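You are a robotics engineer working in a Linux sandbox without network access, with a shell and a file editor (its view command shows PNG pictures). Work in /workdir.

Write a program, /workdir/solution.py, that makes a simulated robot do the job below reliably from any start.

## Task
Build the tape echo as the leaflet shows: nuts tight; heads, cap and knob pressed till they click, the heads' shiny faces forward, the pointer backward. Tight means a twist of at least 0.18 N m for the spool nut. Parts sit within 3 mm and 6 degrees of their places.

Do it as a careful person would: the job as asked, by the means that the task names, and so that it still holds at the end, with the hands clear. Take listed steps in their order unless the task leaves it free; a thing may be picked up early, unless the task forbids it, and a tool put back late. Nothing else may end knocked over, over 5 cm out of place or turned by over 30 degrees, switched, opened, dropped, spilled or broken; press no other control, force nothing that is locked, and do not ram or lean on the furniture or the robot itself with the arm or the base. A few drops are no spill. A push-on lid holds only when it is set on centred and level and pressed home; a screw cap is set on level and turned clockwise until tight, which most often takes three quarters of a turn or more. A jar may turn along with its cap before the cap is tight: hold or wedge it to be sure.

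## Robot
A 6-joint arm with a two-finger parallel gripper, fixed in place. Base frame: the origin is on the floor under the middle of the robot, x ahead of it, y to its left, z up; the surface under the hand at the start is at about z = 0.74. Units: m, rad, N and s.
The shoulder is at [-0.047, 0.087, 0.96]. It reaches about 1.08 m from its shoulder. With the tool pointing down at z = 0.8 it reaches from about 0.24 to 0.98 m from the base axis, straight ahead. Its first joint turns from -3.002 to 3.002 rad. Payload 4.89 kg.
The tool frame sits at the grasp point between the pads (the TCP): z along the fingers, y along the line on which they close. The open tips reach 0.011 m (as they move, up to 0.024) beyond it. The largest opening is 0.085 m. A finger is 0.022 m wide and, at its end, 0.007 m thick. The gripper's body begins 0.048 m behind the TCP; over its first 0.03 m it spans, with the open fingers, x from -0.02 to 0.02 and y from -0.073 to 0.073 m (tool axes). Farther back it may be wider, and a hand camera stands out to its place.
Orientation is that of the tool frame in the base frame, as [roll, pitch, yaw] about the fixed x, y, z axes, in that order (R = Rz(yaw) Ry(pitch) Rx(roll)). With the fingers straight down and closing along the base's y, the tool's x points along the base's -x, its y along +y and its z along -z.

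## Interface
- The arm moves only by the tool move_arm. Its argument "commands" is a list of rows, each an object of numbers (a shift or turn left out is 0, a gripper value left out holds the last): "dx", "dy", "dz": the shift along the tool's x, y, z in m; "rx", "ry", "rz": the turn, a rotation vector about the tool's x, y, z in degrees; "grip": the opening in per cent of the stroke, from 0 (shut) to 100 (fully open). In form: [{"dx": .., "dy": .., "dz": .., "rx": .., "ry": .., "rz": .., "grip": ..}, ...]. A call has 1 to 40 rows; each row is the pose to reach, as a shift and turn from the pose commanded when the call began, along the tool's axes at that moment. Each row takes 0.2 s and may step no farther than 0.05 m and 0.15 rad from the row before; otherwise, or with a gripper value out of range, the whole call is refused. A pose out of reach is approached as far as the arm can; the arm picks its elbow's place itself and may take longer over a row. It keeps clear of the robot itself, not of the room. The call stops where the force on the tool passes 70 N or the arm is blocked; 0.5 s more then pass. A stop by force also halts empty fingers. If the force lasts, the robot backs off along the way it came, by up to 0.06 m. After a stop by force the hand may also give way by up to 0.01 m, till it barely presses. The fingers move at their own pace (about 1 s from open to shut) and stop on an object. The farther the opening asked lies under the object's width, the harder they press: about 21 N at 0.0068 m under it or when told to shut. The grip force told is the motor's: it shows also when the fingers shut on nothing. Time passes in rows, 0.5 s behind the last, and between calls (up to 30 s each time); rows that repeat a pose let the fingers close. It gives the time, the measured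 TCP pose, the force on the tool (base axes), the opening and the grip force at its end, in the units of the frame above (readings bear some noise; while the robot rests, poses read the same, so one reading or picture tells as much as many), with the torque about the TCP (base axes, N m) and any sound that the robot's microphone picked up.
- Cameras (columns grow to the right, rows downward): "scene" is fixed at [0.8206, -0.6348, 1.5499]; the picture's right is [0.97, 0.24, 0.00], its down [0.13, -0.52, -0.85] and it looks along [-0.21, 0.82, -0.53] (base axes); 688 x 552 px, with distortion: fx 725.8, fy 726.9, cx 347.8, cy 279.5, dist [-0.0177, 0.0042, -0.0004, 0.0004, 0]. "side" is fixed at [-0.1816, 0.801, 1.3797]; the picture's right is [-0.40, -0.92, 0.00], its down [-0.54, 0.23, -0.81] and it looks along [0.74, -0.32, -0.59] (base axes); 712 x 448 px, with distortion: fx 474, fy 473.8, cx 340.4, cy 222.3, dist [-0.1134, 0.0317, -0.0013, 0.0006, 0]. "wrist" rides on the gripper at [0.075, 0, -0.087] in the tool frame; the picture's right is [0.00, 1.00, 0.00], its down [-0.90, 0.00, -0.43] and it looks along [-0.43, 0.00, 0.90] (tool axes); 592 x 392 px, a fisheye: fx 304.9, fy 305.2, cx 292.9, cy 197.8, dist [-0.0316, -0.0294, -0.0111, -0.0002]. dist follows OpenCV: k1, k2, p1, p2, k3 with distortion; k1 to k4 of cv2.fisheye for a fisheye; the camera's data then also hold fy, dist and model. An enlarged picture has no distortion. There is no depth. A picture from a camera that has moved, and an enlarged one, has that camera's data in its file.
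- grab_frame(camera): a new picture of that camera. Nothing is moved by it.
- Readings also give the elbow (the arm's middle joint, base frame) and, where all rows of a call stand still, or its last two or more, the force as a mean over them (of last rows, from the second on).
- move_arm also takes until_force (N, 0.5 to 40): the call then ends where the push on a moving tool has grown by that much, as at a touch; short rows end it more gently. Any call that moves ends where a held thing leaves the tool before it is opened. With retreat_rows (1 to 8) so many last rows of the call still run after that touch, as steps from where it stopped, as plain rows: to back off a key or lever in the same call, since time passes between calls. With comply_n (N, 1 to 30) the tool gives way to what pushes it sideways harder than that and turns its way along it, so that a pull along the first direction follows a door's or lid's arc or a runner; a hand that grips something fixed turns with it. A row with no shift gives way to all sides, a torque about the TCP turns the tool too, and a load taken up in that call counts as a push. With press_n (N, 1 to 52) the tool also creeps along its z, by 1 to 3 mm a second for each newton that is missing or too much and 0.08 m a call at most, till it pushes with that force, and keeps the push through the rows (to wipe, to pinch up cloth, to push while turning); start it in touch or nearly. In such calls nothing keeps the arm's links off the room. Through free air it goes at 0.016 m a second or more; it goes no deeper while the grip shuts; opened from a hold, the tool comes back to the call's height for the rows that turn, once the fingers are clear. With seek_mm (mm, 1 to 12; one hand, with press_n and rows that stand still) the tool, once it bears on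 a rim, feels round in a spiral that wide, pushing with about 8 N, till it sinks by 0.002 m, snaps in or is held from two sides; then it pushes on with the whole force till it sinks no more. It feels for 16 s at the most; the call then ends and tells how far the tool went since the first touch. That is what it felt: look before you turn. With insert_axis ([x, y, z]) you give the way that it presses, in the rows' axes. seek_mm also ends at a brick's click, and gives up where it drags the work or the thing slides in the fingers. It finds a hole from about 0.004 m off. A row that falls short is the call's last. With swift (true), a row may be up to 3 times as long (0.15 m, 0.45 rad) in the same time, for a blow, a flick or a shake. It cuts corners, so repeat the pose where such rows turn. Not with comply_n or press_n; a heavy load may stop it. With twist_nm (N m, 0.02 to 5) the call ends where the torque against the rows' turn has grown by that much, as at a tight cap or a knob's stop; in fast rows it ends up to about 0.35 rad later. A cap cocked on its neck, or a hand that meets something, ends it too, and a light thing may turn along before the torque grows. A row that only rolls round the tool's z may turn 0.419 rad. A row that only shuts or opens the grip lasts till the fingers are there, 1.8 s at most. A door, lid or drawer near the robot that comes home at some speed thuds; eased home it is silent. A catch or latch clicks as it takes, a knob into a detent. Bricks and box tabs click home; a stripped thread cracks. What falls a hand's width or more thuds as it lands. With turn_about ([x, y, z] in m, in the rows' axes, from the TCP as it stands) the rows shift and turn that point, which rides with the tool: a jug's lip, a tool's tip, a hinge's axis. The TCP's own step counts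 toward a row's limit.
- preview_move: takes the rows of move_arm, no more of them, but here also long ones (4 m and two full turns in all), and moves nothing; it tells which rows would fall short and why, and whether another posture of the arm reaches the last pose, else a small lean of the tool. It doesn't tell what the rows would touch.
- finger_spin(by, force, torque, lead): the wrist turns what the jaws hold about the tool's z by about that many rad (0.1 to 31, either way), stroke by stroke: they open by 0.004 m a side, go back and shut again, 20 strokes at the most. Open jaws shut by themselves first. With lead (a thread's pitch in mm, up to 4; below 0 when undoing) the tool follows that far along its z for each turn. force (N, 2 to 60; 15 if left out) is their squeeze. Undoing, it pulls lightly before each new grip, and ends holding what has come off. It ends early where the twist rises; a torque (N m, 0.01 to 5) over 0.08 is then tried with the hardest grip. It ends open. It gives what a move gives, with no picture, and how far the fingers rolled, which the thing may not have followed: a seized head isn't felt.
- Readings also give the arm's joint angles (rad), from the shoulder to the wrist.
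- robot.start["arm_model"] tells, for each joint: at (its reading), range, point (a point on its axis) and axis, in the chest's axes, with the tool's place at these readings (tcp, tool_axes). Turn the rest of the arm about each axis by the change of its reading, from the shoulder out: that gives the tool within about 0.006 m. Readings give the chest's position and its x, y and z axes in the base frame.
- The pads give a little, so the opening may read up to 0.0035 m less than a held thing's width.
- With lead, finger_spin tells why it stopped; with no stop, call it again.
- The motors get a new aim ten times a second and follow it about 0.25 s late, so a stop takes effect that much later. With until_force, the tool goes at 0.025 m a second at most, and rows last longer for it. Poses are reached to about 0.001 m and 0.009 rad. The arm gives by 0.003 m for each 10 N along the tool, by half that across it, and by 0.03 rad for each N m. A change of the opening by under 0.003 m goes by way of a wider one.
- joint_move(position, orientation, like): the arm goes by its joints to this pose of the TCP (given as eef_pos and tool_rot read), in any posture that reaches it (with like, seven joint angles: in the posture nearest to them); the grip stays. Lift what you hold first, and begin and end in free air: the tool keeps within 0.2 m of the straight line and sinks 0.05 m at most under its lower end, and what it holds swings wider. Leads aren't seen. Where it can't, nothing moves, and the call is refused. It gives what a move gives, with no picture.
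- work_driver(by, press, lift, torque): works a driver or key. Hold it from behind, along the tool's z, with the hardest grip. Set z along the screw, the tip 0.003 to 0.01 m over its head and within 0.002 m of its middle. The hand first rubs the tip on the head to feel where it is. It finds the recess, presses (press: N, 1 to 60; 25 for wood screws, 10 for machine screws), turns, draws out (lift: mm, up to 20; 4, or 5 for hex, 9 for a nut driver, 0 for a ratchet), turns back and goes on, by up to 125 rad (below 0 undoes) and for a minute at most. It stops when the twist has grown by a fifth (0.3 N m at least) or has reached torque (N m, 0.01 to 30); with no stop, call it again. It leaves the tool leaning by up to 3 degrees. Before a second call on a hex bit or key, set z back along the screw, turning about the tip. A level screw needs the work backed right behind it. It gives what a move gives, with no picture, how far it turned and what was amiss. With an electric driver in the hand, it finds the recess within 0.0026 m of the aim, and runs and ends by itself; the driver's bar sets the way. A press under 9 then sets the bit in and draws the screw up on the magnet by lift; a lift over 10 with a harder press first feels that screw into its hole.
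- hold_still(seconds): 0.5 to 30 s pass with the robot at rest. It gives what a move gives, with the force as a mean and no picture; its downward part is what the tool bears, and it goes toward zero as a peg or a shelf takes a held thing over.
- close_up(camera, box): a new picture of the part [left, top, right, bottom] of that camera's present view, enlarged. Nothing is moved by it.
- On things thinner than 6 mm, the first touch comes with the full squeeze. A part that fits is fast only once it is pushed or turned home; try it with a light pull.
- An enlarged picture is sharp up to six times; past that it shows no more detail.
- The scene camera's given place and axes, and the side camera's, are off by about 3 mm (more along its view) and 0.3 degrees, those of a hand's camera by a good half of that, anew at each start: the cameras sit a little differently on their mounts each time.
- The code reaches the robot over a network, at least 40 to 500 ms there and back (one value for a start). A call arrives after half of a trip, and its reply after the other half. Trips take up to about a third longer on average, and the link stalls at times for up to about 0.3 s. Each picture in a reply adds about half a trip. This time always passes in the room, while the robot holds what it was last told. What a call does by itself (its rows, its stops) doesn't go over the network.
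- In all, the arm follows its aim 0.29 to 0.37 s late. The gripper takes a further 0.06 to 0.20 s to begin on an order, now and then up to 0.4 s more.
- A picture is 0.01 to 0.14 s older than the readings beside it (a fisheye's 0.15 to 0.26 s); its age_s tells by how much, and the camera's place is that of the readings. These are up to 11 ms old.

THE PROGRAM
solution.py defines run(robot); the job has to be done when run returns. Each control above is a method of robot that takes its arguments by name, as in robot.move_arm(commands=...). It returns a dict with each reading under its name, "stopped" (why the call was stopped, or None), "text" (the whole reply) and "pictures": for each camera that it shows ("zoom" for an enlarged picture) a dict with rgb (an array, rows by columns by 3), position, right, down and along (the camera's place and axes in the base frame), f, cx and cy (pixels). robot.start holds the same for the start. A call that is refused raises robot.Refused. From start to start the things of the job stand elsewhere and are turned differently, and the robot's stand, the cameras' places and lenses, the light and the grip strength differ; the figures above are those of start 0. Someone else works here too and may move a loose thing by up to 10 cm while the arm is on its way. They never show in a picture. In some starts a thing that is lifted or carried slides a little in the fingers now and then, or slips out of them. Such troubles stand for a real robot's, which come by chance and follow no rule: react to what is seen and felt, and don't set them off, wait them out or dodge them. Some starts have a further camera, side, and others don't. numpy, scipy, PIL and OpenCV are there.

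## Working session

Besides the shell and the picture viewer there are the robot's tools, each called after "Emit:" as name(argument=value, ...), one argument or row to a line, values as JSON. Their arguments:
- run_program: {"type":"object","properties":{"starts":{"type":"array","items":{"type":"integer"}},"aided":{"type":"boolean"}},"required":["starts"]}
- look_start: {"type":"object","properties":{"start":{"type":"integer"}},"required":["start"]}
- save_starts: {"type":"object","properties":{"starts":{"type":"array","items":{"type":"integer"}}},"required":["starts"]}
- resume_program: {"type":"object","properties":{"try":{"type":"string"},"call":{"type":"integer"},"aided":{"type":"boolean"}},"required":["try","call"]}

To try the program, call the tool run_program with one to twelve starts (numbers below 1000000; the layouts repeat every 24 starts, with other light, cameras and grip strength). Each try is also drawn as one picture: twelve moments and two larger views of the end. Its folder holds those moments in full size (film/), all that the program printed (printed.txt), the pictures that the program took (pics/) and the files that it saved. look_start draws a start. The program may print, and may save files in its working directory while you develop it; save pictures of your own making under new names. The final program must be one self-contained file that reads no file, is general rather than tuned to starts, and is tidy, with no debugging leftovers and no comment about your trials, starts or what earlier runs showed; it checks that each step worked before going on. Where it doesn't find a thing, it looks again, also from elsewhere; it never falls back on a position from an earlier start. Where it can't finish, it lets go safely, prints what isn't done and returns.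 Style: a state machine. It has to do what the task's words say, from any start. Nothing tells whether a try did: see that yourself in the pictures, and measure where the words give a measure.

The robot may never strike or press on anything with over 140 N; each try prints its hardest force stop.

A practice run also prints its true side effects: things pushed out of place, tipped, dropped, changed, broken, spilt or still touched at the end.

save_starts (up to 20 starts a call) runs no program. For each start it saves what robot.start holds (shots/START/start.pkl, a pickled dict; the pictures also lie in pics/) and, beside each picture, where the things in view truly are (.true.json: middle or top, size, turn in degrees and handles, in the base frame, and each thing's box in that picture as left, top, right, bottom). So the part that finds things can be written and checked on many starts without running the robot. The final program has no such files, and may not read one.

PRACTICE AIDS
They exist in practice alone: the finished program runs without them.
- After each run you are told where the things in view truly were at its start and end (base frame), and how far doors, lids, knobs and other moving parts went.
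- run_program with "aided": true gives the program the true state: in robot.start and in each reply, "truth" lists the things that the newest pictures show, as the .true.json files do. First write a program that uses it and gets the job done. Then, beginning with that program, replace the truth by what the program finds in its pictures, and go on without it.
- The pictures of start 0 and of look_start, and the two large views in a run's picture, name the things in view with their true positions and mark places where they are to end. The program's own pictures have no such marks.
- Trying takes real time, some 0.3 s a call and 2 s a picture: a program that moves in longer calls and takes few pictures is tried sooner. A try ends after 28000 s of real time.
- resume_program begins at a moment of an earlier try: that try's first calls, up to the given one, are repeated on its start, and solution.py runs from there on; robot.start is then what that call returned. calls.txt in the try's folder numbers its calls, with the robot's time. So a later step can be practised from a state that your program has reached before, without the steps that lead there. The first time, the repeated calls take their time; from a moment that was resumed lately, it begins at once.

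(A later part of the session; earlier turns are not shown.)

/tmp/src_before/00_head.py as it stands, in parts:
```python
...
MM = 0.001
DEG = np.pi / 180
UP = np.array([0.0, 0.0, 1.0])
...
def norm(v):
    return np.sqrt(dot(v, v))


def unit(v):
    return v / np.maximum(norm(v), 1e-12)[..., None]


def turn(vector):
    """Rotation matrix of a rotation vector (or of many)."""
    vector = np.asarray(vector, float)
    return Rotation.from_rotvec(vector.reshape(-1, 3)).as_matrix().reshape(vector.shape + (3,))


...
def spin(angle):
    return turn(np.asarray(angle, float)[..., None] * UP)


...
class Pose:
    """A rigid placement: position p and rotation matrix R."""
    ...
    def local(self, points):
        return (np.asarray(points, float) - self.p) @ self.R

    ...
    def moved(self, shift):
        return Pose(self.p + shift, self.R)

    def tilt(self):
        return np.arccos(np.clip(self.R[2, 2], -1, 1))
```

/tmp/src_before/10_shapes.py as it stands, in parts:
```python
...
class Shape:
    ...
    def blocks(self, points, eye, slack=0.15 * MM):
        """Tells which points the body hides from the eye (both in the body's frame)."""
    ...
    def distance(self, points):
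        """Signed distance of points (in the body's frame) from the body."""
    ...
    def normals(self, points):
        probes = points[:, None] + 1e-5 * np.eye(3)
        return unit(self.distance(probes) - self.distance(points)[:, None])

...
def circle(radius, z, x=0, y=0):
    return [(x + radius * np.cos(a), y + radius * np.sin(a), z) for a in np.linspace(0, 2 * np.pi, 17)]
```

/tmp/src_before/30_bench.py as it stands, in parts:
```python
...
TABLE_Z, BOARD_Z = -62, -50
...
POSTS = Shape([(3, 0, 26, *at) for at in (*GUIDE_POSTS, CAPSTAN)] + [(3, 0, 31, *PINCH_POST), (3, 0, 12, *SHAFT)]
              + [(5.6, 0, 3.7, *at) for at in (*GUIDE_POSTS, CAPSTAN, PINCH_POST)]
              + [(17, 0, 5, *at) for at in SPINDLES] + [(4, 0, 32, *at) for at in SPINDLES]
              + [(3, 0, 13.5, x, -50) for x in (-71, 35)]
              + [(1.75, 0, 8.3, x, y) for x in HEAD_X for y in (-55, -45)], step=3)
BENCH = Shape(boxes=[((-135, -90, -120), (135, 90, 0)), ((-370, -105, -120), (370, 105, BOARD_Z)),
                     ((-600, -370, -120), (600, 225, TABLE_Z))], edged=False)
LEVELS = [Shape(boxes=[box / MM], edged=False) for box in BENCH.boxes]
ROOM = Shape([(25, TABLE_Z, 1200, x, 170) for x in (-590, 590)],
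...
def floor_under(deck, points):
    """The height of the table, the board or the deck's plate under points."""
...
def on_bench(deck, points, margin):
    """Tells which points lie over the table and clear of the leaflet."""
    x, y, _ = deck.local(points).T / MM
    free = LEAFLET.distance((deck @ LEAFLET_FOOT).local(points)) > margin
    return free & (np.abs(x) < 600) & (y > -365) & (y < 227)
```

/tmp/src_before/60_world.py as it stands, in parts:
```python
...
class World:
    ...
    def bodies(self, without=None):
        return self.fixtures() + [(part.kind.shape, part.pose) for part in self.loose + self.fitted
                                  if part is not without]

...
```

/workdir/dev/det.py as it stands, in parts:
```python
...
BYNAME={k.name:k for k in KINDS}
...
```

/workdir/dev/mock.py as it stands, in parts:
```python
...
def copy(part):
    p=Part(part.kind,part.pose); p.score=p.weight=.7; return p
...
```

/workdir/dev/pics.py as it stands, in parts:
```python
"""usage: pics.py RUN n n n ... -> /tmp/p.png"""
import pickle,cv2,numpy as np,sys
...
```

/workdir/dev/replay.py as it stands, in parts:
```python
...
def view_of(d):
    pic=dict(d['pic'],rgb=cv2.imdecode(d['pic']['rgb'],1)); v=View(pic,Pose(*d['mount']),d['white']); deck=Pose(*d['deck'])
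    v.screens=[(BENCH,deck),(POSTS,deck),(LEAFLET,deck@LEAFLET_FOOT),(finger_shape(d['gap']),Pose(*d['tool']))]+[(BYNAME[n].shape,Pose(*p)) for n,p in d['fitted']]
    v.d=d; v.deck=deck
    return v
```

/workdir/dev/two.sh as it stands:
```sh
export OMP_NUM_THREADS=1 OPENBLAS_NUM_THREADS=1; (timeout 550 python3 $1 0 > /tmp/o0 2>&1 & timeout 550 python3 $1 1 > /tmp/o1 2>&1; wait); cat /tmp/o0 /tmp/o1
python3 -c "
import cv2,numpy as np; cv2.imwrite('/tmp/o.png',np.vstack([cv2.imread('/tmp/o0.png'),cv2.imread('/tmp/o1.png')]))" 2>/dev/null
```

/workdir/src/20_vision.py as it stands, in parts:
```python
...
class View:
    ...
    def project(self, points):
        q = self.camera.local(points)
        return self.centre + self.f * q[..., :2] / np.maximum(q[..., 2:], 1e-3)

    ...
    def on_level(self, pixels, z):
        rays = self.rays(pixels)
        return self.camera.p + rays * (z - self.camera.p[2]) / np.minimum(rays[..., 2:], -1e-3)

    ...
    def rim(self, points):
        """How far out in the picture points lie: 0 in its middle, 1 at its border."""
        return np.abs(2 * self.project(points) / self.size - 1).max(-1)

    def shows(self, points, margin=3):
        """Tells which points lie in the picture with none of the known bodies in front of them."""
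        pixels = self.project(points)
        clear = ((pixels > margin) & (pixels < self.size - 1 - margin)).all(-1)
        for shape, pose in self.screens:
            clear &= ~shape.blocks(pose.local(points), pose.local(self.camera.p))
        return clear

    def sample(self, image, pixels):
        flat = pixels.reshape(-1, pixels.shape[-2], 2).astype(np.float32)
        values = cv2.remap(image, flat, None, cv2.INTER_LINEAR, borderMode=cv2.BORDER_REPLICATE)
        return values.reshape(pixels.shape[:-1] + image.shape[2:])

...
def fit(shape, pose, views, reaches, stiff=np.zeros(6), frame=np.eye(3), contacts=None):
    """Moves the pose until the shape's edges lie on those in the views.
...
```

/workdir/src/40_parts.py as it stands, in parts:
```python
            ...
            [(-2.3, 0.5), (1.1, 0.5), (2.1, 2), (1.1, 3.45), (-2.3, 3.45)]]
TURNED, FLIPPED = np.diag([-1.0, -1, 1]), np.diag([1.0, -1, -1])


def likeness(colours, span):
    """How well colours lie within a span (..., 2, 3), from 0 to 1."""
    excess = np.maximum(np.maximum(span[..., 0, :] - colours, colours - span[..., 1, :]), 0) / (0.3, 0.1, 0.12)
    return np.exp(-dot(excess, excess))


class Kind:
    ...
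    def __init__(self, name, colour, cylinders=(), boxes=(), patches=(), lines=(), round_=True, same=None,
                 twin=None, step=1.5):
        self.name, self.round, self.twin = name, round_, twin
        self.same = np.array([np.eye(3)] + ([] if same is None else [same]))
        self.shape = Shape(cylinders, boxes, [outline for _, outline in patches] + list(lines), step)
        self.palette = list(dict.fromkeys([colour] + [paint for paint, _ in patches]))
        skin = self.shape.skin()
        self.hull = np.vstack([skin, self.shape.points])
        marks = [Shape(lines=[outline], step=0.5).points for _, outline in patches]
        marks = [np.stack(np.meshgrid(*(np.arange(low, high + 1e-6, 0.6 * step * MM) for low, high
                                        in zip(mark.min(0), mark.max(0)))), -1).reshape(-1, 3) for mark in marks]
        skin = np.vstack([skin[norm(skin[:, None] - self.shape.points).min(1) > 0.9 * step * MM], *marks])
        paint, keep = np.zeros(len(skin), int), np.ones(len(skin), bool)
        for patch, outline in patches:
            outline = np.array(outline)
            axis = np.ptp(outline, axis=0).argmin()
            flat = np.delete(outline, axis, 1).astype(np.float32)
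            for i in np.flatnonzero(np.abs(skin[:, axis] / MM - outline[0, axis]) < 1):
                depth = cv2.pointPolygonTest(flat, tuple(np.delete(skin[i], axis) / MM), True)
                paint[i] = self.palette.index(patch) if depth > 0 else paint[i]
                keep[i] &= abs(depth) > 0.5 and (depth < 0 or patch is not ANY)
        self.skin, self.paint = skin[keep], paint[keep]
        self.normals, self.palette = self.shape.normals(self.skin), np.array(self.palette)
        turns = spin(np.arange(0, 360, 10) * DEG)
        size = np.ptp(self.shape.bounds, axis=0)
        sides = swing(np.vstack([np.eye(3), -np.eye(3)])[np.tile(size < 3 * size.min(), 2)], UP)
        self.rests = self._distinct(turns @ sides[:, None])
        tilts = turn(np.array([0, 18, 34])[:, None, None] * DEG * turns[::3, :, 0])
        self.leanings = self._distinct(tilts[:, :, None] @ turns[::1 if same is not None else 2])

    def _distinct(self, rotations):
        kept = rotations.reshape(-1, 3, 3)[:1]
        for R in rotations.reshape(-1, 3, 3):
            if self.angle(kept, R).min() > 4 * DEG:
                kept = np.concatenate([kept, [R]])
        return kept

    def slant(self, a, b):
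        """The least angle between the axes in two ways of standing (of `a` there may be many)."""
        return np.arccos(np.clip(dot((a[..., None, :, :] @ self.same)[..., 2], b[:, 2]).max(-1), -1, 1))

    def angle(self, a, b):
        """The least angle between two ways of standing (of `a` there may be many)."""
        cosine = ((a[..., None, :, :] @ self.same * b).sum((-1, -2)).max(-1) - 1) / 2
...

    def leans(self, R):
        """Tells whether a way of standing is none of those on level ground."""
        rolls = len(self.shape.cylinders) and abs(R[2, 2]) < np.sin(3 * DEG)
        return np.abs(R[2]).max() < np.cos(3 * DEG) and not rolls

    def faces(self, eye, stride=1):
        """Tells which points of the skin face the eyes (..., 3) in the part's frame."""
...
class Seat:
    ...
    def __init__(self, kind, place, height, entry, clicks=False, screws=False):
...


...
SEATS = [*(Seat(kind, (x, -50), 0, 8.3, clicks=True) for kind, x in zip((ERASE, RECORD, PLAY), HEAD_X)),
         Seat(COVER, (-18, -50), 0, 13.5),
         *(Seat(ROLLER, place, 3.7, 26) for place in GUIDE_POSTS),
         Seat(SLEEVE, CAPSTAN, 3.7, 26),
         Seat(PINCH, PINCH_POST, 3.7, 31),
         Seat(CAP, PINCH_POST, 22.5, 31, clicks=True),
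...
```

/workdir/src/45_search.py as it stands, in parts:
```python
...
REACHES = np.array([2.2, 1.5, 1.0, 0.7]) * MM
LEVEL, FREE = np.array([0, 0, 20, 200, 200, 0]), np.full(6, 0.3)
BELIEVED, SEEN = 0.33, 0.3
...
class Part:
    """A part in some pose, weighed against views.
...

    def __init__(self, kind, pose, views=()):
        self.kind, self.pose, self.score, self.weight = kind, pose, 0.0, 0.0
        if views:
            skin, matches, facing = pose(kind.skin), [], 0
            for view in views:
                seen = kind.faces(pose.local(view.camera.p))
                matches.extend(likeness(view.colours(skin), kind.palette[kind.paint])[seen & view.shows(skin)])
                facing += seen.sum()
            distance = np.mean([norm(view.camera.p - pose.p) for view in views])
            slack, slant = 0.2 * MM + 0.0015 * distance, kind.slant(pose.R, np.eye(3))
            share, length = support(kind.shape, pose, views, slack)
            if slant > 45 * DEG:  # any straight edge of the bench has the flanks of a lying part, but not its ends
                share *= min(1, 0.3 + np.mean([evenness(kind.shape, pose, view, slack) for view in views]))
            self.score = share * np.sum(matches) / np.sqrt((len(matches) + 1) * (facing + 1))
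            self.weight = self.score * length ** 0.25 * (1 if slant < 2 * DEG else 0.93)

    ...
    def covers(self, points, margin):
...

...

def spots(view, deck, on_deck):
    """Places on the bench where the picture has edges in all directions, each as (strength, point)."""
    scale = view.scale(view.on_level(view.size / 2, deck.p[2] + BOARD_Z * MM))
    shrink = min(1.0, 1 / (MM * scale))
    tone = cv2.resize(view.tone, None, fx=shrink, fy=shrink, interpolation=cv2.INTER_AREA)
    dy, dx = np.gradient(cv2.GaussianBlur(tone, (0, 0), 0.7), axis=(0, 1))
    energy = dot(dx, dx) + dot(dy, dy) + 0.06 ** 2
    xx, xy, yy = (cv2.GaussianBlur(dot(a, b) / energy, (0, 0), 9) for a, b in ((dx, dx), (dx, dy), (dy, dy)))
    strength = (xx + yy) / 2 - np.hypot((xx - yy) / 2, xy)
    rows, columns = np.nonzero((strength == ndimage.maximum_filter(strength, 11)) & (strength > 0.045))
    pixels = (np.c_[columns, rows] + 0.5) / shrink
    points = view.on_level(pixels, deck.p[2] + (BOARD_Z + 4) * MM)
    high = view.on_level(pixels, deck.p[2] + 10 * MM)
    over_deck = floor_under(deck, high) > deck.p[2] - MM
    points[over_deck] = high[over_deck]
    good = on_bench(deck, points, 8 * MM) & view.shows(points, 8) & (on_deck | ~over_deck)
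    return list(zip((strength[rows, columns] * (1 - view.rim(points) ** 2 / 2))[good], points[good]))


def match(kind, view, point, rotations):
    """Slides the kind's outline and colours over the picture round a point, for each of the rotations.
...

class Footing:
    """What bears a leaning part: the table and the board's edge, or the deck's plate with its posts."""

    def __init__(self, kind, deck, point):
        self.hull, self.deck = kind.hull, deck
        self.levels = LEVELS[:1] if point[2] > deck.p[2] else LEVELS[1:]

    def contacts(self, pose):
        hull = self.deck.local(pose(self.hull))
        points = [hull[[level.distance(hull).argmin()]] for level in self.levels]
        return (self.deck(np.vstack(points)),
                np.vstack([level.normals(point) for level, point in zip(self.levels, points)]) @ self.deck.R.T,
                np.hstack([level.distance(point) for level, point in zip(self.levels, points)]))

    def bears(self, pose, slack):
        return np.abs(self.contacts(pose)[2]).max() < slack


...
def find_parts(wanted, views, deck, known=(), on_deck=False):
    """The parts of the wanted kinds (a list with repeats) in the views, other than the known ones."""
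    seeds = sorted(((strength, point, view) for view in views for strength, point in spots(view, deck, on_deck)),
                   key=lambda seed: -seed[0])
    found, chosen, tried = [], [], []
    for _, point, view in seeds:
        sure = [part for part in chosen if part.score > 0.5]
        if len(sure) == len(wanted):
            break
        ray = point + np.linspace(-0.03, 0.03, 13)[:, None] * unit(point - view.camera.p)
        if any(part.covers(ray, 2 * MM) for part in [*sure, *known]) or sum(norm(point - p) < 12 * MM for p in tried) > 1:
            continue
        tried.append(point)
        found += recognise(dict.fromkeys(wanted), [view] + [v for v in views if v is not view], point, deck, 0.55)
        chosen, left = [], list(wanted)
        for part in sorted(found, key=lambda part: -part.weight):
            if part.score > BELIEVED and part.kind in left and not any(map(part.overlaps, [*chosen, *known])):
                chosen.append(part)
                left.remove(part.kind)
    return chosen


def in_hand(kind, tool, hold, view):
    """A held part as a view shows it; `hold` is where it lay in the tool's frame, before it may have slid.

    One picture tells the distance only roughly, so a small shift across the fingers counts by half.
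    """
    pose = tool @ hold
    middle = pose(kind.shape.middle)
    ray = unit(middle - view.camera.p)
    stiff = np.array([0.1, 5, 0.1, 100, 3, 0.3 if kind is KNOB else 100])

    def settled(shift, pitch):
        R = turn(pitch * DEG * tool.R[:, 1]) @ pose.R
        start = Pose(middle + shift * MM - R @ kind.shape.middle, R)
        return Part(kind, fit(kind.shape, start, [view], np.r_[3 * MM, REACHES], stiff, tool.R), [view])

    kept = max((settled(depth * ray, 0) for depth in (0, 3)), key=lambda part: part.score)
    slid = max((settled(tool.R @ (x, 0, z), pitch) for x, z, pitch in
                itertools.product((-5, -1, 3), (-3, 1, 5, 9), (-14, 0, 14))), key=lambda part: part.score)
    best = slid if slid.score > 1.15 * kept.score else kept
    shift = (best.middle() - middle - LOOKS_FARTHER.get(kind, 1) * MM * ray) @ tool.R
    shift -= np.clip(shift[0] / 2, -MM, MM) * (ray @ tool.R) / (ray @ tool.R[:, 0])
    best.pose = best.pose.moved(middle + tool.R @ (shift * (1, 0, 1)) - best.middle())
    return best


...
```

```bash
cd /workdir; rm -rf /tmp/src_b2; cp -r src /tmp/src_b2; python3 - <<'E'
def sub(f,a,b):
    s=open(f).read(); assert s.count(a)==1,(f,a,s.count(a)); open(f,'w').write(s.replace(a,b))
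f='src/40_parts.py'
sub(f,'''TURNED, FLIPPED = np.diag([-1.0, -1, 1]), np.diag([1.0, -1, -1])
''','''TURNED, FLIPPED = np.diag([-1.0, -1, 1]), np.diag([1.0, -1, -1])

# How a part lies: on level ground, between the table and the board's edge, or caught on anything at any angle.
Lie = enum.Enum("Lie", "FLAT LEANING LODGED")
''')
sub(f,'''        self.rests = self._distinct(turns @ sides[:, None])
        tilts = turn(np.array([0, 18, 34])[:, None, None] * DEG * turns[::3, :, 0])
        self.leanings = self._distinct(tilts[:, :, None] @ turns[::1 if same is not None else 2])
''','''        tilts = turn(np.array([0, 18, 34])[:, None, None] * DEG * turns[::3, :, 0])
        spiral = spin(np.arange(200) * 2.4) @ turn(np.arccos(np.linspace(1, -1, 200))[:, None] * [1, 0, 0])
        self.rotations = {Lie.FLAT: self._distinct(turns @ sides[:, None]),
                          Lie.LEANING: self._distinct(tilts[:, :, None] @ turns[::1 if same is not None else 2]),
                          Lie.LODGED: (spiral[:, None] @ turns[:1 if cylinders else 18]).reshape(-1, 3, 3)}
''')
sub(f,'''    def leans(self, R):
        """Tells whether a way of standing is none of those on level ground."""
        rolls = len(self.shape.cylinders) and abs(R[2, 2]) < np.sin(3 * DEG)
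        return np.abs(R[2]).max() < np.cos(3 * DEG) and not rolls

''','')
sub(f,'''        self.hull = np.vstack([skin, self.shape.points])
''','''        self.hull = np.vstack([skin, self.shape.points])
        self.solid = self.hull[norm(self.hull[:, :2]) > 5 * MM]
''')
f='src/20_vision.py'
sub(f,'''    def sample(self, image, pixels):''','''    def gap(self, points):
        """The least signed distance of points from the known bodies."""
        return min(shape.distance(pose.local(points)).min() for shape, pose in self.screens)

    def sample(self, image, pixels):''')
f='src/45_search.py'
sub(f,'''    def __init__(self, kind, pose, views=()):
        self.kind, self.pose, self.score, self.weight = kind, pose, 0.0, 0.0
''','''    def __init__(self, kind, pose, views=(), lie=Lie.FLAT):
        self.kind, self.pose, self.lie, self.score, self.weight = kind, pose, lie, 0.0, 0.0
''')
s=open(f).read()
a=s.index('class Footing:'); b=s.index('def in_hand(')
s=s[:a]+'''def footing(kind, deck, pose):
    """The points of a part nearest to the board and to the table, with the normals and the gaps there."""
    hull = deck.local(pose(kind.hull))
    points = [hull[[level.distance(hull).argmin()]] for level in LEVELS]
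    return (deck(np.vstack(points)),
            np.vstack([level.normals(point) for level, point in zip(LEVELS, points)]) @ deck.R.T,
            np.hstack([level.distance(point) for level, point in zip(LEVELS, points)]))


def standing(kind, R, eye, through, deck, lie):
    """The poses in which a part, turned by R and seen with its middle in one direction, rests on something."""
    hull = (kind.hull - kind.shape.middle) @ R.T
    low = hull[:, 2].min()
    feet, poses = hull[hull[:, 2] < low + 2.5 * MM], []
    for level in deck.p[2] + np.array([0, BOARD_Z, TABLE_Z]) * MM:
        middle = eye + (through - eye) * (level - low - eye[2]) / (through - eye)[2]
        pose = Pose(middle - R @ kind.shape.middle, R)
        borne = feet[np.abs(floor_under(deck, middle + feet) - level) < MM]
        if not len(borne) or not on_bench(deck, middle + hull[::5], -2 * MM).all():
            continue
        if lie is Lie.LEANING:
            astride = R[2, 2] > 0.999 and len(borne) < len(feet) and not poses
            fitting = astride or np.abs(footing(kind, deck, pose)[2]).max() < 7 * MM
        else:
            balanced = (borne @ np.transpose(circle(1, 0))).max(0).min() > -4 * MM
            fitting = balanced and BENCH.distance(deck.local(middle + hull)).min() > -5 * MM
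        poses += [pose] if fitting else []
    return poses


def lodged(kind, R, views, through):
    """The pose of a part that is turned by about R, with its distance in the first view taken from the others."""
    pose = fit(kind.shape, Pose(through - R @ kind.shape.middle, R), views[:1], rough_reaches(kind).repeat(2), FREE)
    ray = unit(pose(kind.shape.middle) - views[0].camera.p)
    poses = [pose.moved(depth * MM * ray) for depth in range(-70, 71, 2)]
    poses = [pose for pose in poses if -5 * MM < views[0].gap(pose(kind.solid[::7])) < 6 * MM]
    return sorted(poses, key=lambda pose: -Part(kind, pose, views[1:]).score)[:1]


def rough_reaches(kind):
    return np.sqrt(kind.shape.radius * MM) * np.array([0.9, 0.6])


def refit(kind, pose, views, deck, lie):
    """Fits a kind from a rough pose to the views that show it best; gives the outcome and its twin."""
    views = sorted(views, key=lambda view: view.rim(pose(kind.shape.middle)))[:5]
    seen = np.array([view.shows(pose(kind.hull[::20])).mean() for view in views])
    views = [view for view, share in zip(views, seen) if share > max(0.4, 0.8 * seen.max())][:3]
    if not views:
        return []
    reaches = np.r_[rough_reaches(kind), REACHES]
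    slowly = reaches.repeat((1, 2, 3, 2, 1, 1))
    if lie is Lie.LEANING:
        pose = fit(kind.shape, pose, views, slowly, FREE, contacts=functools.partial(footing, kind, deck))
        borne = np.abs(footing(kind, deck, pose)[2]).max() < 3 * MM
    elif lie is Lie.LODGED and len(views) > 1:
        pose = fit(kind.shape, pose, views, slowly, FREE)
        borne = abs(views[0].gap(pose(kind.solid))) < 3 * MM
    else:
        pose = fit(kind.shape, pose, views, reaches, LEVEL)
        borne = POSTS.distance(deck.local(pose(kind.solid))).min() > -2 * MM
    return [Part(kind, pose @ way, views, lie) for way in (Pose(), kind.twin) if way and borne]


def accounts(kind, views, point, deck, lie):
    """Yields lists of fitted parts of a kind that may lie at a point in the first view, the likeliest first."""
    rotations = kind.rotations[lie]
    weights, middles = match(kind, views[0], point, rotations)
    weights *= np.where(rotations[:, 2, 2] > 0.999, 1, 0.85)
    least, left = max(0.15, 0.65 * weights.max()), 3 + (lie is not Lie.FLAT) if kind.round else 5
    for best in np.argsort(-weights)[:100 if lie is not Lie.LODGED else None]:
        if weights[best] < least or not left:
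            continue
        R, middle = rotations[best], middles[best]
        if lie is Lie.LODGED:
            poses = lodged(kind, R, views, middle)
        else:
            poses = standing(kind, R, views[0].camera.p, middle, deck, lie)
        if poses or lie is Lie.LODGED:
            left -= 1
            weights[kind.slant(rotations, R) < (14 if lie is Lie.LEANING else 35) * DEG] = 0
            yield [part for pose in poses for part in refit(kind, pose, views, deck, lie)]


def recognise(kinds, views, point, deck, enough, anyhow=False):
    """Accounts of what lies at a point in the first view, the best first.

    Unless a flat pose has `enough` of a score, leaning ones are tried at the board's edges, and with `anyhow`
    and several views all others.
    """
    ticks = np.arange(-12, 13) * MM
    colours = views[0].colours(point + np.stack(np.meshgrid(ticks, ticks, 0), -1)[:, :, 0])
    kinds = [kind for kind in kinds if (likeness(colours, kind.palette[0]) > 0.7).mean() > 0.08]
    around = floor_under(deck, point + np.array(circle(50, 0)) * MM) - deck.p[2]
    at_edge = around.min() < (BOARD_Z - 1) * MM < around.max()
    found = []
    for lie in itertools.compress(Lie, (True, at_edge, anyhow and len(views) > 1)):
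        if any(part.score > enough for part in found):
            break
        sources = [accounts(kind, views, point, deck, lie) for kind in kinds]
        firsts = [next(source, []) for source in sources]
        found += sum(firsts, [])
        least = 0.7 * max([0.2] + [part.weight for part in found])
        for source, first in zip(sources, firsts):
            if len(kinds) == 1 or any(part.weight > least for part in first):
                found += sum(source, [])
    return sorted(found, key=lambda part: -part.weight)


def find_parts(wanted, views, deck, known=(), anyhow=False):
    """The parts of the wanted kinds (a list with repeats) in the views, other than the known ones.

    With `anyhow` they may also lie on the deck, and at any angle.
    """
    seeds = sorted(((strength, point, view) for view in views for strength, point in spots(view, deck, anyhow)),
                   key=lambda seed: -seed[0])
    found, chosen, tried = [], [], []
    for _, point, view in seeds:
        sure = [part for part in chosen if part.score > 0.5]
        if len(sure) == len(wanted):
            break
        ray = point + np.linspace(-0.03, 0.03, 13)[:, None] * unit(point - view.camera.p)
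        if any(part.covers(ray, 2 * MM) for part in [*sure, *known]) or sum(norm(point - p) < 12 * MM for p in tried) > 1:
            continue
        tried.append(point)
        others = [other for other in views if other is not view]
        found += recognise(dict.fromkeys(wanted), [view] + others, point, deck, 0.55, anyhow)
        chosen, left = [], list(wanted)
        for part in sorted(found, key=lambda part: -part.weight):
            if part.score > BELIEVED and part.kind in left and not any(map(part.overlaps, [*chosen, *known])):
                chosen.append(part)
                left.remove(part.kind)
    return chosen


'''+s[b:]
open(f,'w').write(s)
sub('src/30_bench.py','for box in BENCH.boxes]','for box in BENCH.boxes[1:]]')
E
cat dev/lib.py; grep -n "rests\|leanings\|Footing\|leans(" src/*.py dev/mock.py dev/layouts.py dev/*_test.py dev/hooks.py
cat > dev/drop_test.py <<'E'
# offline: first SEARCH views after each drop -> suspects of the sought kind
exec(open('/workdir/dev/replay.py').read())
import re
def cases(runs):
    for run in runs:
        L={d['n']:d for d in load_log(run) if d['what']=='pic'}; lines=open(f'/workdir/runs/{run}/log.txt').read().split('\n')
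        for i,l in enumerate(lines):
            if 'LETTING FALL' not in l and 'left the tool' not in l: continue
            n0=max([int(x.split()[1]) for x in lines[:i] if x.startswith('    picture')]); 
            ns=[n for n in range(n0+1,n0+7) if n in L and L[n]['state'].startswith('SEARCH')][:2]
            if len(ns)==2: yield run,[L[n] for n in ns]
runs=os.environ.get('RUNS','021_start1 021_start19 021_start21 021_start15').split()
only=os.environ.get('ONLY','').split()
C=[c for c in cases(runs) if not only or '%s:%d'%(c[0][9:],c[1][0]['n']) in only]
for run,ds in C[int(sys.argv[1])::2]:
    views=[view_of(d) for d in ds]; d=ds[0]; deck=views[0].deck; kind=SEATS[d['seat']].kind
    known=[Part(BYNAME[n],Pose(*p)) for n,p in d['loose']+d['fitted']]
    T=[t for x in ds for t in x['truth'] if t['name']==kind.name and not any(k.kind is kind and norm(k.middle()-t['centre'])<.006 for k in known)]
    t0=time.time(); F=find_parts([kind]*3,views,deck,known,True)
    s='%s:%d %s truth %s %s | %.0fs'%(run[9:],d['n'],kind.name,(deck.local(T[0]['centre'])/MM).round().tolist() if T else None,T[0]['tilt'] if T else '',time.time()-t0)
    for p in F: s+=' | %s %.2f err %.0f tilt %.0f'%(p.lie.name[:4],p.score,norm(p.middle()-T[0]['centre'])/MM if T else -1,p.pose.tilt()/DEG)
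    print(s,flush=True)
E
sh dev/two.sh dev/drop_test.py
```

```text
import glob,pickle,sys,time,json,os
def load(g,upto='99'):
    for f in sorted(glob.glob('/workdir/src/*.py')):
        if f.split('/')[-1][:2]<=upto: exec(compile(open(f).read(),f,'exec'),g)
    g['np'].set_printoptions(precision=4,suppress=True,linewidth=170)
src/45_search.py:117:    """The poses in which a part, turned by R and seen with its middle in one direction, rests on something."""
src/50_arm.py:144:        """Runs through the poses, rests for some rows and tells whether nothing stopped the tool.
src/70_job.py:242:            found += refit(kind, part.pose, views, deck, kind.leans(part.pose.R))
src/70_job.py:274:        leaning = kind.leans(part.pose.R)
dev/mock.py:23:                    R=spin(s.rng.uniform(0,6.3))@k.rests[s.rng.integers(len(k.rests))]
dev/layouts.py:17:                e=np.abs(Footing(k,deck,c).contacts(Pose(c-R1@k.shape.middle,R1))[2]).sum()
1:23 erase head truth [-91.0, -120.0, -53.0] 90 | 39s | FLAT 0.70 err 1 tilt 90 | LODG 0.46 err 103 tilt 167 | LODG 0.43 err 263 tilt 148
1:130 record head truth [-176.0, 0.0, -41.0] 90 | 1s | FLAT 0.72 err 2 tilt 90
1:165 head cover truth [-15.0, -76.0, 1.0] 30 | 140s | LODG 0.38 err 6 tilt 46
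19:23 erase head truth [-43.0, -77.0, 9.0] 90 | 8s | FLAT 0.77 err 1 tilt 90 | LODG 0.50 err 27 tilt 162
19:100 roller cap truth [119.0, -207.0, -53.0] 87 | 30s | LODG 0.66 err 2 tilt 75 | LODG 0.58 err 244 tilt 73 | LODG 0.52 err 289 tilt 62
19:146 spool nut truth [-19.0, 111.0, -44.0] 106 | 80s | FLAT 0.54 err 123 tilt 90 | LODG 0.44 err 165 tilt 129 | LODG 0.41 err 106 tilt 90
19:244 speed knob truth [36.0, 42.0, 9.0] 0 | 79s | FLAT 0.77 err 1 tilt 0 | LODG 0.47 err 104 tilt 78 | LODG 0.41 err 97 tilt 10
21:38 erase head truth [-215.0, -41.0, -39.0] 0 | 8s | FLAT 0.83 err 0 tilt 0
21:92 guide roller truth [112.0, -252.0, -51.0] 90 | 45s | FLAT 0.64 err 1 tilt 90 | LODG 0.44 err 380 tilt 60 | LODG 0.39 err 217 tilt 149
21:151 roller cap truth [24.0, -172.0, -54.0] 0 | 26s | LODG 0.60 err 184 tilt 107 | LODG 0.55 err 3 tilt 30 | FLAT 0.50 err 110 tilt 90
21:178 full spool truth [-156.0, -57.0, -21.0] 90 | 11s | LODG 0.54 err 0 tilt 91
21:246 spool nut truth [33.0, 105.0, -43.0] 166 | 28s | FLAT 0.68 err 1 tilt 180 | LODG 0.56 err 117 tilt 80 | LODG 0.51 err 161 tilt 55
21:343 speed knob truth [3.0, -16.0, 14.0] 96 | 34s | FLAT 0.51 err 2 tilt 90 | LODG 0.42 err 126 tilt 102 | LODG 0.35 err 184 tilt 105
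15:79 pinch roller truth [164.0, -53.0, -42.0] 180 | 7s | FLAT 0.74 err 1 tilt 0
15:99 roller cap truth [114.0, 23.0, 7.0] 0 | 9s | LODG 0.59 err 122 tilt 92 | FLAT 0.55 err 99 tilt 90 | FLAT 0.53 err 2 tilt 0
1:123 record head truth [-178.0, 2.0, -41.0] 90 | 6s | FLAT 0.69 err 2 tilt 90
1:146 play head truth [-6.0, -180.0, -51.0] 90 | 31s | FLAT 0.54 err 2 tilt 90
1:230 capstan sleeve truth [69.0, -46.0, 34.0] 32 | 6s | LODG 0.76 err 1 tilt 34 | FLAT 0.51 err 25 tilt 0
19:75 guide roller truth [238.0, 53.0, -40.0] 90 | 19s | FLAT 0.83 err 1 tilt 90
19:105 roller cap truth [-42.0, -202.0, -53.0] 90 | 28s | LODG 0.57 err 222 tilt 73 | LODG 0.56 err 215 tilt 109 | LODG 0.54 err 148 tilt 87
19:230 speed knob truth [215.0, -36.0, -37.0] 96 | 48s | LODG 0.71 err 2 tilt 99 | FLAT 0.47 err 275 tilt 90 | LODG 0.44 err 247 tilt 71
21:23 erase head truth [-108.0, -35.0, 11.0] 180 | 22s | FLAT 0.77 err 0 tilt 180 | LODG 0.36 err 58 tilt 71
21:64 play head truth [-153.0, -183.0, -52.0] 90 | 1s | FLAT 0.68 err 2 tilt 90
21:131 capstan sleeve truth [197.0, 85.0, -41.0] 90 | 2s | FLAT 0.62 err 2 tilt 90
21:163 roller cap truth [63.0, -74.0, 10.0] 90 | 12s | LODG 0.59 err 90 tilt 103 | LODG 0.58 err 3 tilt 31 | LODG 0.57 err 103 tilt 103
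21:230 empty spool truth [98.0, 35.0, 24.0] 41 | 18s | LODG 0.78 err 2 tilt 141
21:335 speed knob truth [241.0, -41.0, -40.0] 0 | 26s | FLAT 0.64 err 1 tilt 0 | LODG 0.37 err 158 tilt 105
15:64 capstan sleeve truth [102.0, -63.0, 8.0] 90 | 1s | FLAT 0.61 err 1 tilt 90
15:89 roller cap truth [170.0, 43.0, -41.0] 87 | 22s | LODG 0.59 err 2 tilt 99 | LODG 0.40 err 187 tilt 102 | LODG 0.40 err 64 tilt 71
15:117 full spool truth [-112.0, 46.0, 10.0] 9 | 1s | FLAT 0.75 err 4 tilt 0
15:138 spool nut truth [-179.0, 89.0, -44.0] 180 | 13s | FLAT 0.56 err 1 tilt 0 | FLAT 0.37 err 150 tilt 90
15:182 speed knob truth [5.0, 6.0, 9.0] 0 | 75s | FLAT 0.74 err 1 tilt 0 | LODG 0.35 err 167 tilt 73
```

```bash
cd /workdir; cat > /tmp/relief.py <<'E'
import sys; sys.argv=['',0]
src=open('/workdir/dev/drop_test.py').read().split("for run,ds in C[")[0]; exec(src)
ims=[]
for run,ds in C:
    tag='%s:%d'%(run[9:],ds[0]['n'])
    if tag not in '19:105 21:151 21:163 15:99 19:146 21:92 1:165 21:343'.split(): continue
    views=[view_of(d) for d in ds]; deck=views[0].deck; kind=SEATS[ds[0]['seat']].kind
    t0=time.time(); ticks=np.arange(-170,171)*MM
    grid=ds[0]['point']+np.stack(np.meshgrid(ticks,-ticks,0),-1)[:,:,0]@deck.R.T; grid[...,2]=floor_under(deck,grid)
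    seen=views[0].shows(grid+MM*UP)&views[1].shows(grid+MM*UP)
    diff=(views[0].colours(grid)-views[1].colours(grid)).astype('f4')*seen[...,None]
    smooth=cv2.GaussianBlur(diff,(0,0),12)/(cv2.GaussianBlur(seen.astype('f4'),(0,0),12)[...,None]+1e-3)
    e=norm(diff-smooth)*seen
    e=ndimage.grey_opening(e,3)
    a=views[0].sample(views[0].rgb,views[0].project(grid)).astype('u1')[...,::-1].copy()
    b=np.clip(e*700,0,255).astype('u1')[...,None].repeat(3,2); b[~seen]=(60,0,0)
    for t in ds[0]['truth']+ds[1]['truth']:
        if t['name']==kind.name:
            q=(t['centre']-ds[0]['point'])@deck.R/MM; cv2.circle(b,(int(q[0]+170),int(170-q[1])),22,(0,255,0),1)
    cv2.putText(a,tag,(5,15),0,.5,(0,255,255)); ims.append(np.hstack([a,b])); print(tag,time.time()-t0)
cv2.imwrite('/tmp/p.png',np.vstack([np.hstack(ims[i:i+2]) for i in range(0,len(ims),2)]))
E
python3 /tmp/relief.py
```

```text
1:165 0.4531238079071045
19:105 0.6800689697265625
19:146 0.7762081623077393
21:92 0.558558464050293
21:151 0.697507381439209
21:163 0.7263262271881104
21:343 0.7896690368652344
15:99 0.6580288410186768
```

View /tmp/p.png

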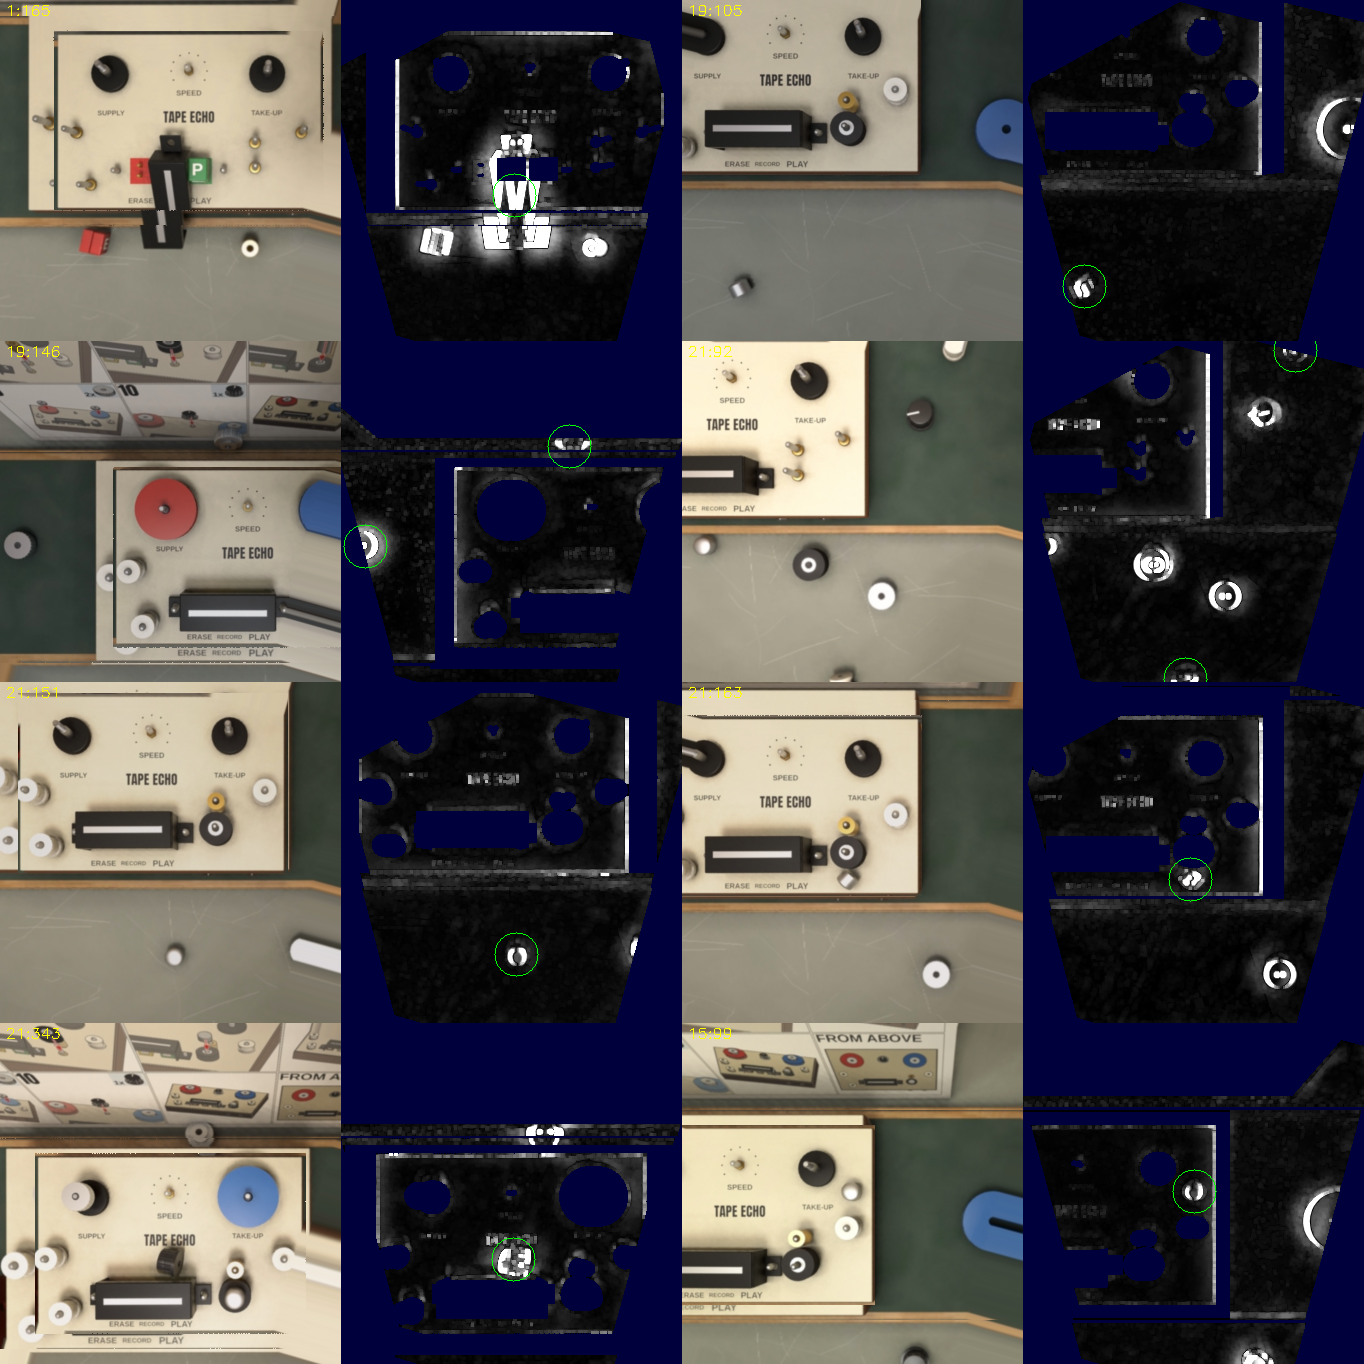

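```bash
cd /workdir; cat > /tmp/sub.py <<'E'
def sub(f,a,b):
    s=open(f).read(); assert s.count(a)==1,(f,a,s.count(a)); open(f,'w').write(s.replace(a,b))
def between(f,a,b,new):
    s=open(f).read(); i=s.index(a); j=s.index(b,i); open(f,'w').write(s[:i]+new+s[j:])
E
python3 - <<'E'
exec(open('/tmp/sub.py').read())
f='src/45_search.py'
sub(f,'''def spots(view, deck, on_deck):
    """Places on the bench where''','''def spots(view, deck):
    """Places round the deck where''')
sub(f,'''    high = view.on_level(pixels, deck.p[2] + 10 * MM)
    over_deck = floor_under(deck, high) > deck.p[2] - MM
    points[over_deck] = high[over_deck]
    good = on_bench(deck, points, 8 * MM) & view.shows(points, 8) & (on_deck | ~over_deck)
    return list(zip((strength[rows, columns] * (1 - view.rim(points) ** 2 / 2))[good], points[good]))
''','''    over_deck = floor_under(deck, view.on_level(pixels, deck.p[2] + 10 * MM)) > deck.p[2] - MM
    good = on_bench(deck, points, 8 * MM) & view.shows(points, 8) & ~over_deck
    return list(zip((strength[rows, columns] * (1 - view.rim(points) ** 2 / 2))[good], points[good]))


def bumps(views, deck, point, size, known):
    """Places round a point where something unknown of about a size stands up, each as (strength, point).

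    Flat marks look the same from two sides; a body doesn't.
    """
    ticks = np.arange(-170, 171) * MM
    grid = point + np.stack(np.meshgrid(ticks, ticks, 0), -1)[:, :, 0]
    grid[..., 2] = floor_under(deck, grid)
    for shape, pose in views[0].screens:
        top = grid * (1, 1, 0) + (pose.p[2] + shape.bounds[1][2]) * UP
        on_top = shape.distance(pose.local(top)) < 0.1 * MM
        grid[on_top] = top[on_top]
    seen = np.ptp([ndimage.minimum_filter(grid[..., 2], 9), ndimage.maximum_filter(grid[..., 2], 9)], axis=0) < MM
    for view in views:
        seen &= view.shows(grid + MM * UP)
        for part in known:
            seen &= ~part.kind.shape.blocks(part.pose.local(grid), part.pose.local(view.camera.p), -3 * MM)
    change = (views[0].colours(grid) - views[1].colours(grid)) * seen[..., None]
    sheen = cv2.GaussianBlur(change, (0, 0), 12) / (cv2.GaussianBlur(seen * 1.0, (0, 0), 12)[..., None] + 1e-3)
    relief = ndimage.grey_opening(norm(change - sheen) * seen, 3)
    strength = cv2.GaussianBlur(relief ** 2 / (relief ** 2 + 0.25 ** 2), (0, 0), 0.6 * size / MM)
    peaks = (strength == ndimage.maximum_filter(strength, 11)) & (strength > 0.03)
    return sorted(zip(strength[peaks], grid[peaks] + 10 * MM * UP), key=lambda bump: -bump[0])
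''')
sub(f,'''def find_parts(wanted, views, deck, known=(), anyhow=False):
    """The parts of the wanted kinds (a list with repeats) in the views, other than the known ones.

    With `anyhow` they may also lie on the deck, and at any angle.
    """
    seeds = sorted(((strength, point, view) for view in views for strength, point in spots(view, deck, anyhow)),
''','''def find_parts(wanted, views, deck, known):
    """The parts of the wanted kinds (a list with repeats) round the deck, other than the known ones."""
    seeds = sorted(((strength, point, view) for view in views for strength, point in spots(view, deck)),
''')
sub(f,'''        others = [other for other in views if other is not view]
        found += recognise(dict.fromkeys(wanted), [view] + others, point, deck, 0.55, anyhow)
''','''        found += recognise(dict.fromkeys(wanted), [view] + [v for v in views if v is not view], point, deck, 0.55)
''')
sub(f,'''def in_hand(''','''def find_strays(kind, views, deck, point, known):
    """What may be a part of a kind that lies anywhere and anyhow in two views of a point, the likeliest first."""
    strays = {}
    for strength, place in bumps(views, deck, point, kind.shape.radius, known)[:5]:
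        found = [part for order in (views, views[::-1]) for part in recognise([kind], order, place, deck, 0.7, True)
                 if part.score > 0.25 and not any(map(part.overlaps, [*known, *strays]))]
        if found:
            strays[max(found, key=lambda part: part.weight)] = strength
    return sorted(strays, key=lambda part: -part.weight * strays[part] ** 0.5)


def in_hand(''')
f='dev/drop_test.py'
sub(f,'F=find_parts([kind]*3,views,deck,known,True)','F=find_strays(kind,views,deck,d["point"],known); B=bumps(views,deck,d["point"],kind.shape.radius,known)')
sub(f,"    print(s,flush=True)","    print(s,' B',['%.2f@%.0f'%(a,norm((b-T[0]['centre'])[:2])/MM) for a,b in B[:4]] if T else '',flush=True)")
E
sh dev/two.sh dev/drop_test.py | tr -d "'"
```

```text
1:23 erase head truth [-91.0, -120.0, -53.0] 90 | 12s | FLAT 0.70 err 1 tilt 90  B [0.30@3, 0.03@162]
1:130 record head truth [-176.0, 0.0, -41.0] 90 | 5s | FLAT 0.73 err 3 tilt 90  B [0.48@11, 0.47@4, 0.07@130, 0.07@132]
1:165 head cover truth [-15.0, -76.0, 1.0] 30 | 15s  B [0.17@24]
19:23 erase head truth [-43.0, -77.0, 9.0] 90 | 4s | FLAT 0.77 err 1 tilt 90  B [0.29@7]
19:100 roller cap truth [119.0, -207.0, -53.0] 87 | 24s | FLAT 0.67 err 3 tilt 90 | LODG 0.60 err 240 tilt 110 | LODG 0.57 err 252 tilt 110  B [0.44@2, 0.06@250, 0.05@235, 0.05@273]
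19:146 spool nut truth [-19.0, 111.0, -44.0] 106 | 34s | LODG 0.55 err 4 tilt 78 | LODG 0.45 err 27 tilt 103 | LODG 0.34 err 210 tilt 78  B [0.09@11, 0.08@16, 0.04@208]
19:244 speed knob truth [36.0, 42.0, 9.0] 0 | 34s | FLAT 0.77 err 1 tilt 0 | LODG 0.50 err 104 tilt 74 | LODG 0.43 err 117 tilt 79  B [0.22@7, 0.08@85, 0.07@99]
21:38 erase head truth [-215.0, -41.0, -39.0] 0 | 3s | FLAT 0.83 err 0 tilt 0  B [0.58@2, 0.04@75, 0.03@74]
21:92 guide roller truth [112.0, -252.0, -51.0] 90 | 20s | FLAT 0.64 err 1 tilt 90 | FLAT 0.31 err 280 tilt 0 | LODG 0.33 err 278 tilt 76  B [0.29@5, 0.14@273, 0.11@285, 0.06@305]
21:151 roller cap truth [24.0, -172.0, -54.0] 0 | 24s | LODG 0.60 err 3 tilt 16 | LODG 0.57 err 184 tilt 107 | FLAT 0.39 err 184 tilt 90  B [0.33@2, 0.08@179, 0.08@176, 0.03@236]
21:178 full spool truth [-156.0, -57.0, -21.0] 90 | 6s | LODG 0.32 err 7 tilt 99  B [0.50@14]
21:246 spool nut truth [33.0, 105.0, -43.0] 166 | 33s | FLAT 0.68 err 1 tilt 180 | LODG 0.36 err 33 tilt 99 | FLAT 0.39 err 128 tilt 90 | LODG 0.42 err 145 tilt 106 | LODG 0.43 err 140 tilt 98  B [0.14@14, 0.07@15, 0.05@119, 0.03@154]
21:343 speed knob truth [3.0, -16.0, 14.0] 96 | 11s | FLAT 0.53 err 2 tilt 90  B [0.35@1]
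15:79 pinch roller truth [164.0, -53.0, -42.0] 180 | 3s | FLAT 0.74 err 1 tilt 0  B [0.42@1]
15:99 roller cap truth [114.0, 23.0, 7.0] 0 | 8s | FLAT 0.53 err 2 tilt 0 | LODG 0.26 err 135 tilt 81  B [0.26@2, 0.04@168]
15:128 empty spool truth [171.0, 23.0, -44.0] 0 | 3s | FLAT 0.77 err 1 tilt 0  B [0.27@22]
15:165 speed knob truth [16.0, -5.0, 9.0] 180 | 7s | FLAT 0.71 err 1 tilt 180  B [0.23@1]
1:123 record head truth [-178.0, 2.0, -41.0] 90 | 16s | LODG 0.66 err 4 tilt 105  B [0.46@10, 0.46@5, 0.06@135, 0.05@131]
1:146 play head truth [-6.0, -180.0, -51.0] 90 | 9s | FLAT 0.54 err 2 tilt 90  B [0.53@2, 0.34@108, 0.05@135]
1:230 capstan sleeve truth [69.0, -46.0, 34.0] 32 | 6s | LODG 0.81 err 2 tilt 32  B [0.74@143, 0.72@106, 0.65@17, 0.62@96]
19:75 guide roller truth [238.0, 53.0, -40.0] 90 | 4s | FLAT 0.83 err 1 tilt 90  B [0.55@13]
19:105 roller cap truth [-42.0, -202.0, -53.0] 90 | 13s | LODG 0.62 err 1 tilt 93 | LODG 0.27 err 302 tilt 30  B [0.53@11, 0.05@285]
19:230 speed knob truth [215.0, -36.0, -37.0] 96 | 29s | LODG 0.70 err 1 tilt 99 | LODG 0.49 err 271 tilt 104  B [0.15@8, 0.11@270]
21:23 erase head truth [-108.0, -35.0, 11.0] 180 | 4s | FLAT 0.77 err 0 tilt 180  B [0.43@3, 0.14@88, 0.05@125]
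21:64 play head truth [-153.0, -183.0, -52.0] 90 | 7s | FLAT 0.71 err 1 tilt 90  B [0.40@4]
21:131 capstan sleeve truth [197.0, 85.0, -41.0] 90 | 7s | LODG 0.68 err 2 tilt 91  B [0.45@3, 0.12@200, 0.11@228]
21:163 roller cap truth [63.0, -74.0, 10.0] 90 | 24s | LODG 0.62 err 1 tilt 81 | LODG 0.59 err 91 tilt 78 | LODG 0.45 err 106 tilt 92  B [0.39@3, 0.09@91, 0.08@108, 0.04@127]
21:230 empty spool truth [98.0, 35.0, 24.0] 41 | 14s | LODG 0.78 err 2 tilt 40  B [0.26@25, 0.25@21]
21:335 speed knob truth [241.0, -41.0, -40.0] 0 | 10s | FLAT 0.68 err 1 tilt 0  B [0.31@7]
15:64 capstan sleeve truth [102.0, -63.0, 8.0] 90 | 8s | LODG 0.66 err 3 tilt 92  B [0.56@1, 0.04@140]
15:89 roller cap truth [170.0, 43.0, -41.0] 87 | 11s | LODG 0.59 err 2 tilt 98  B [0.57@4, 0.03@146]
15:117 full spool truth [-112.0, 46.0, 10.0] 9 | 5s | FLAT 0.75 err 4 tilt 0  B [0.31@54, 0.22@20]
15:138 spool nut truth [-179.0, 89.0, -44.0] 180 | 14s | LODG 0.65 err 1 tilt 15 | LODG 0.29 err 54 tilt 9  B [0.51@6, 0.05@79]
15:182 speed knob truth [5.0, 6.0, 9.0] 0 | 5s | FLAT 0.74 err 1 tilt 0  B [0.28@2]
```

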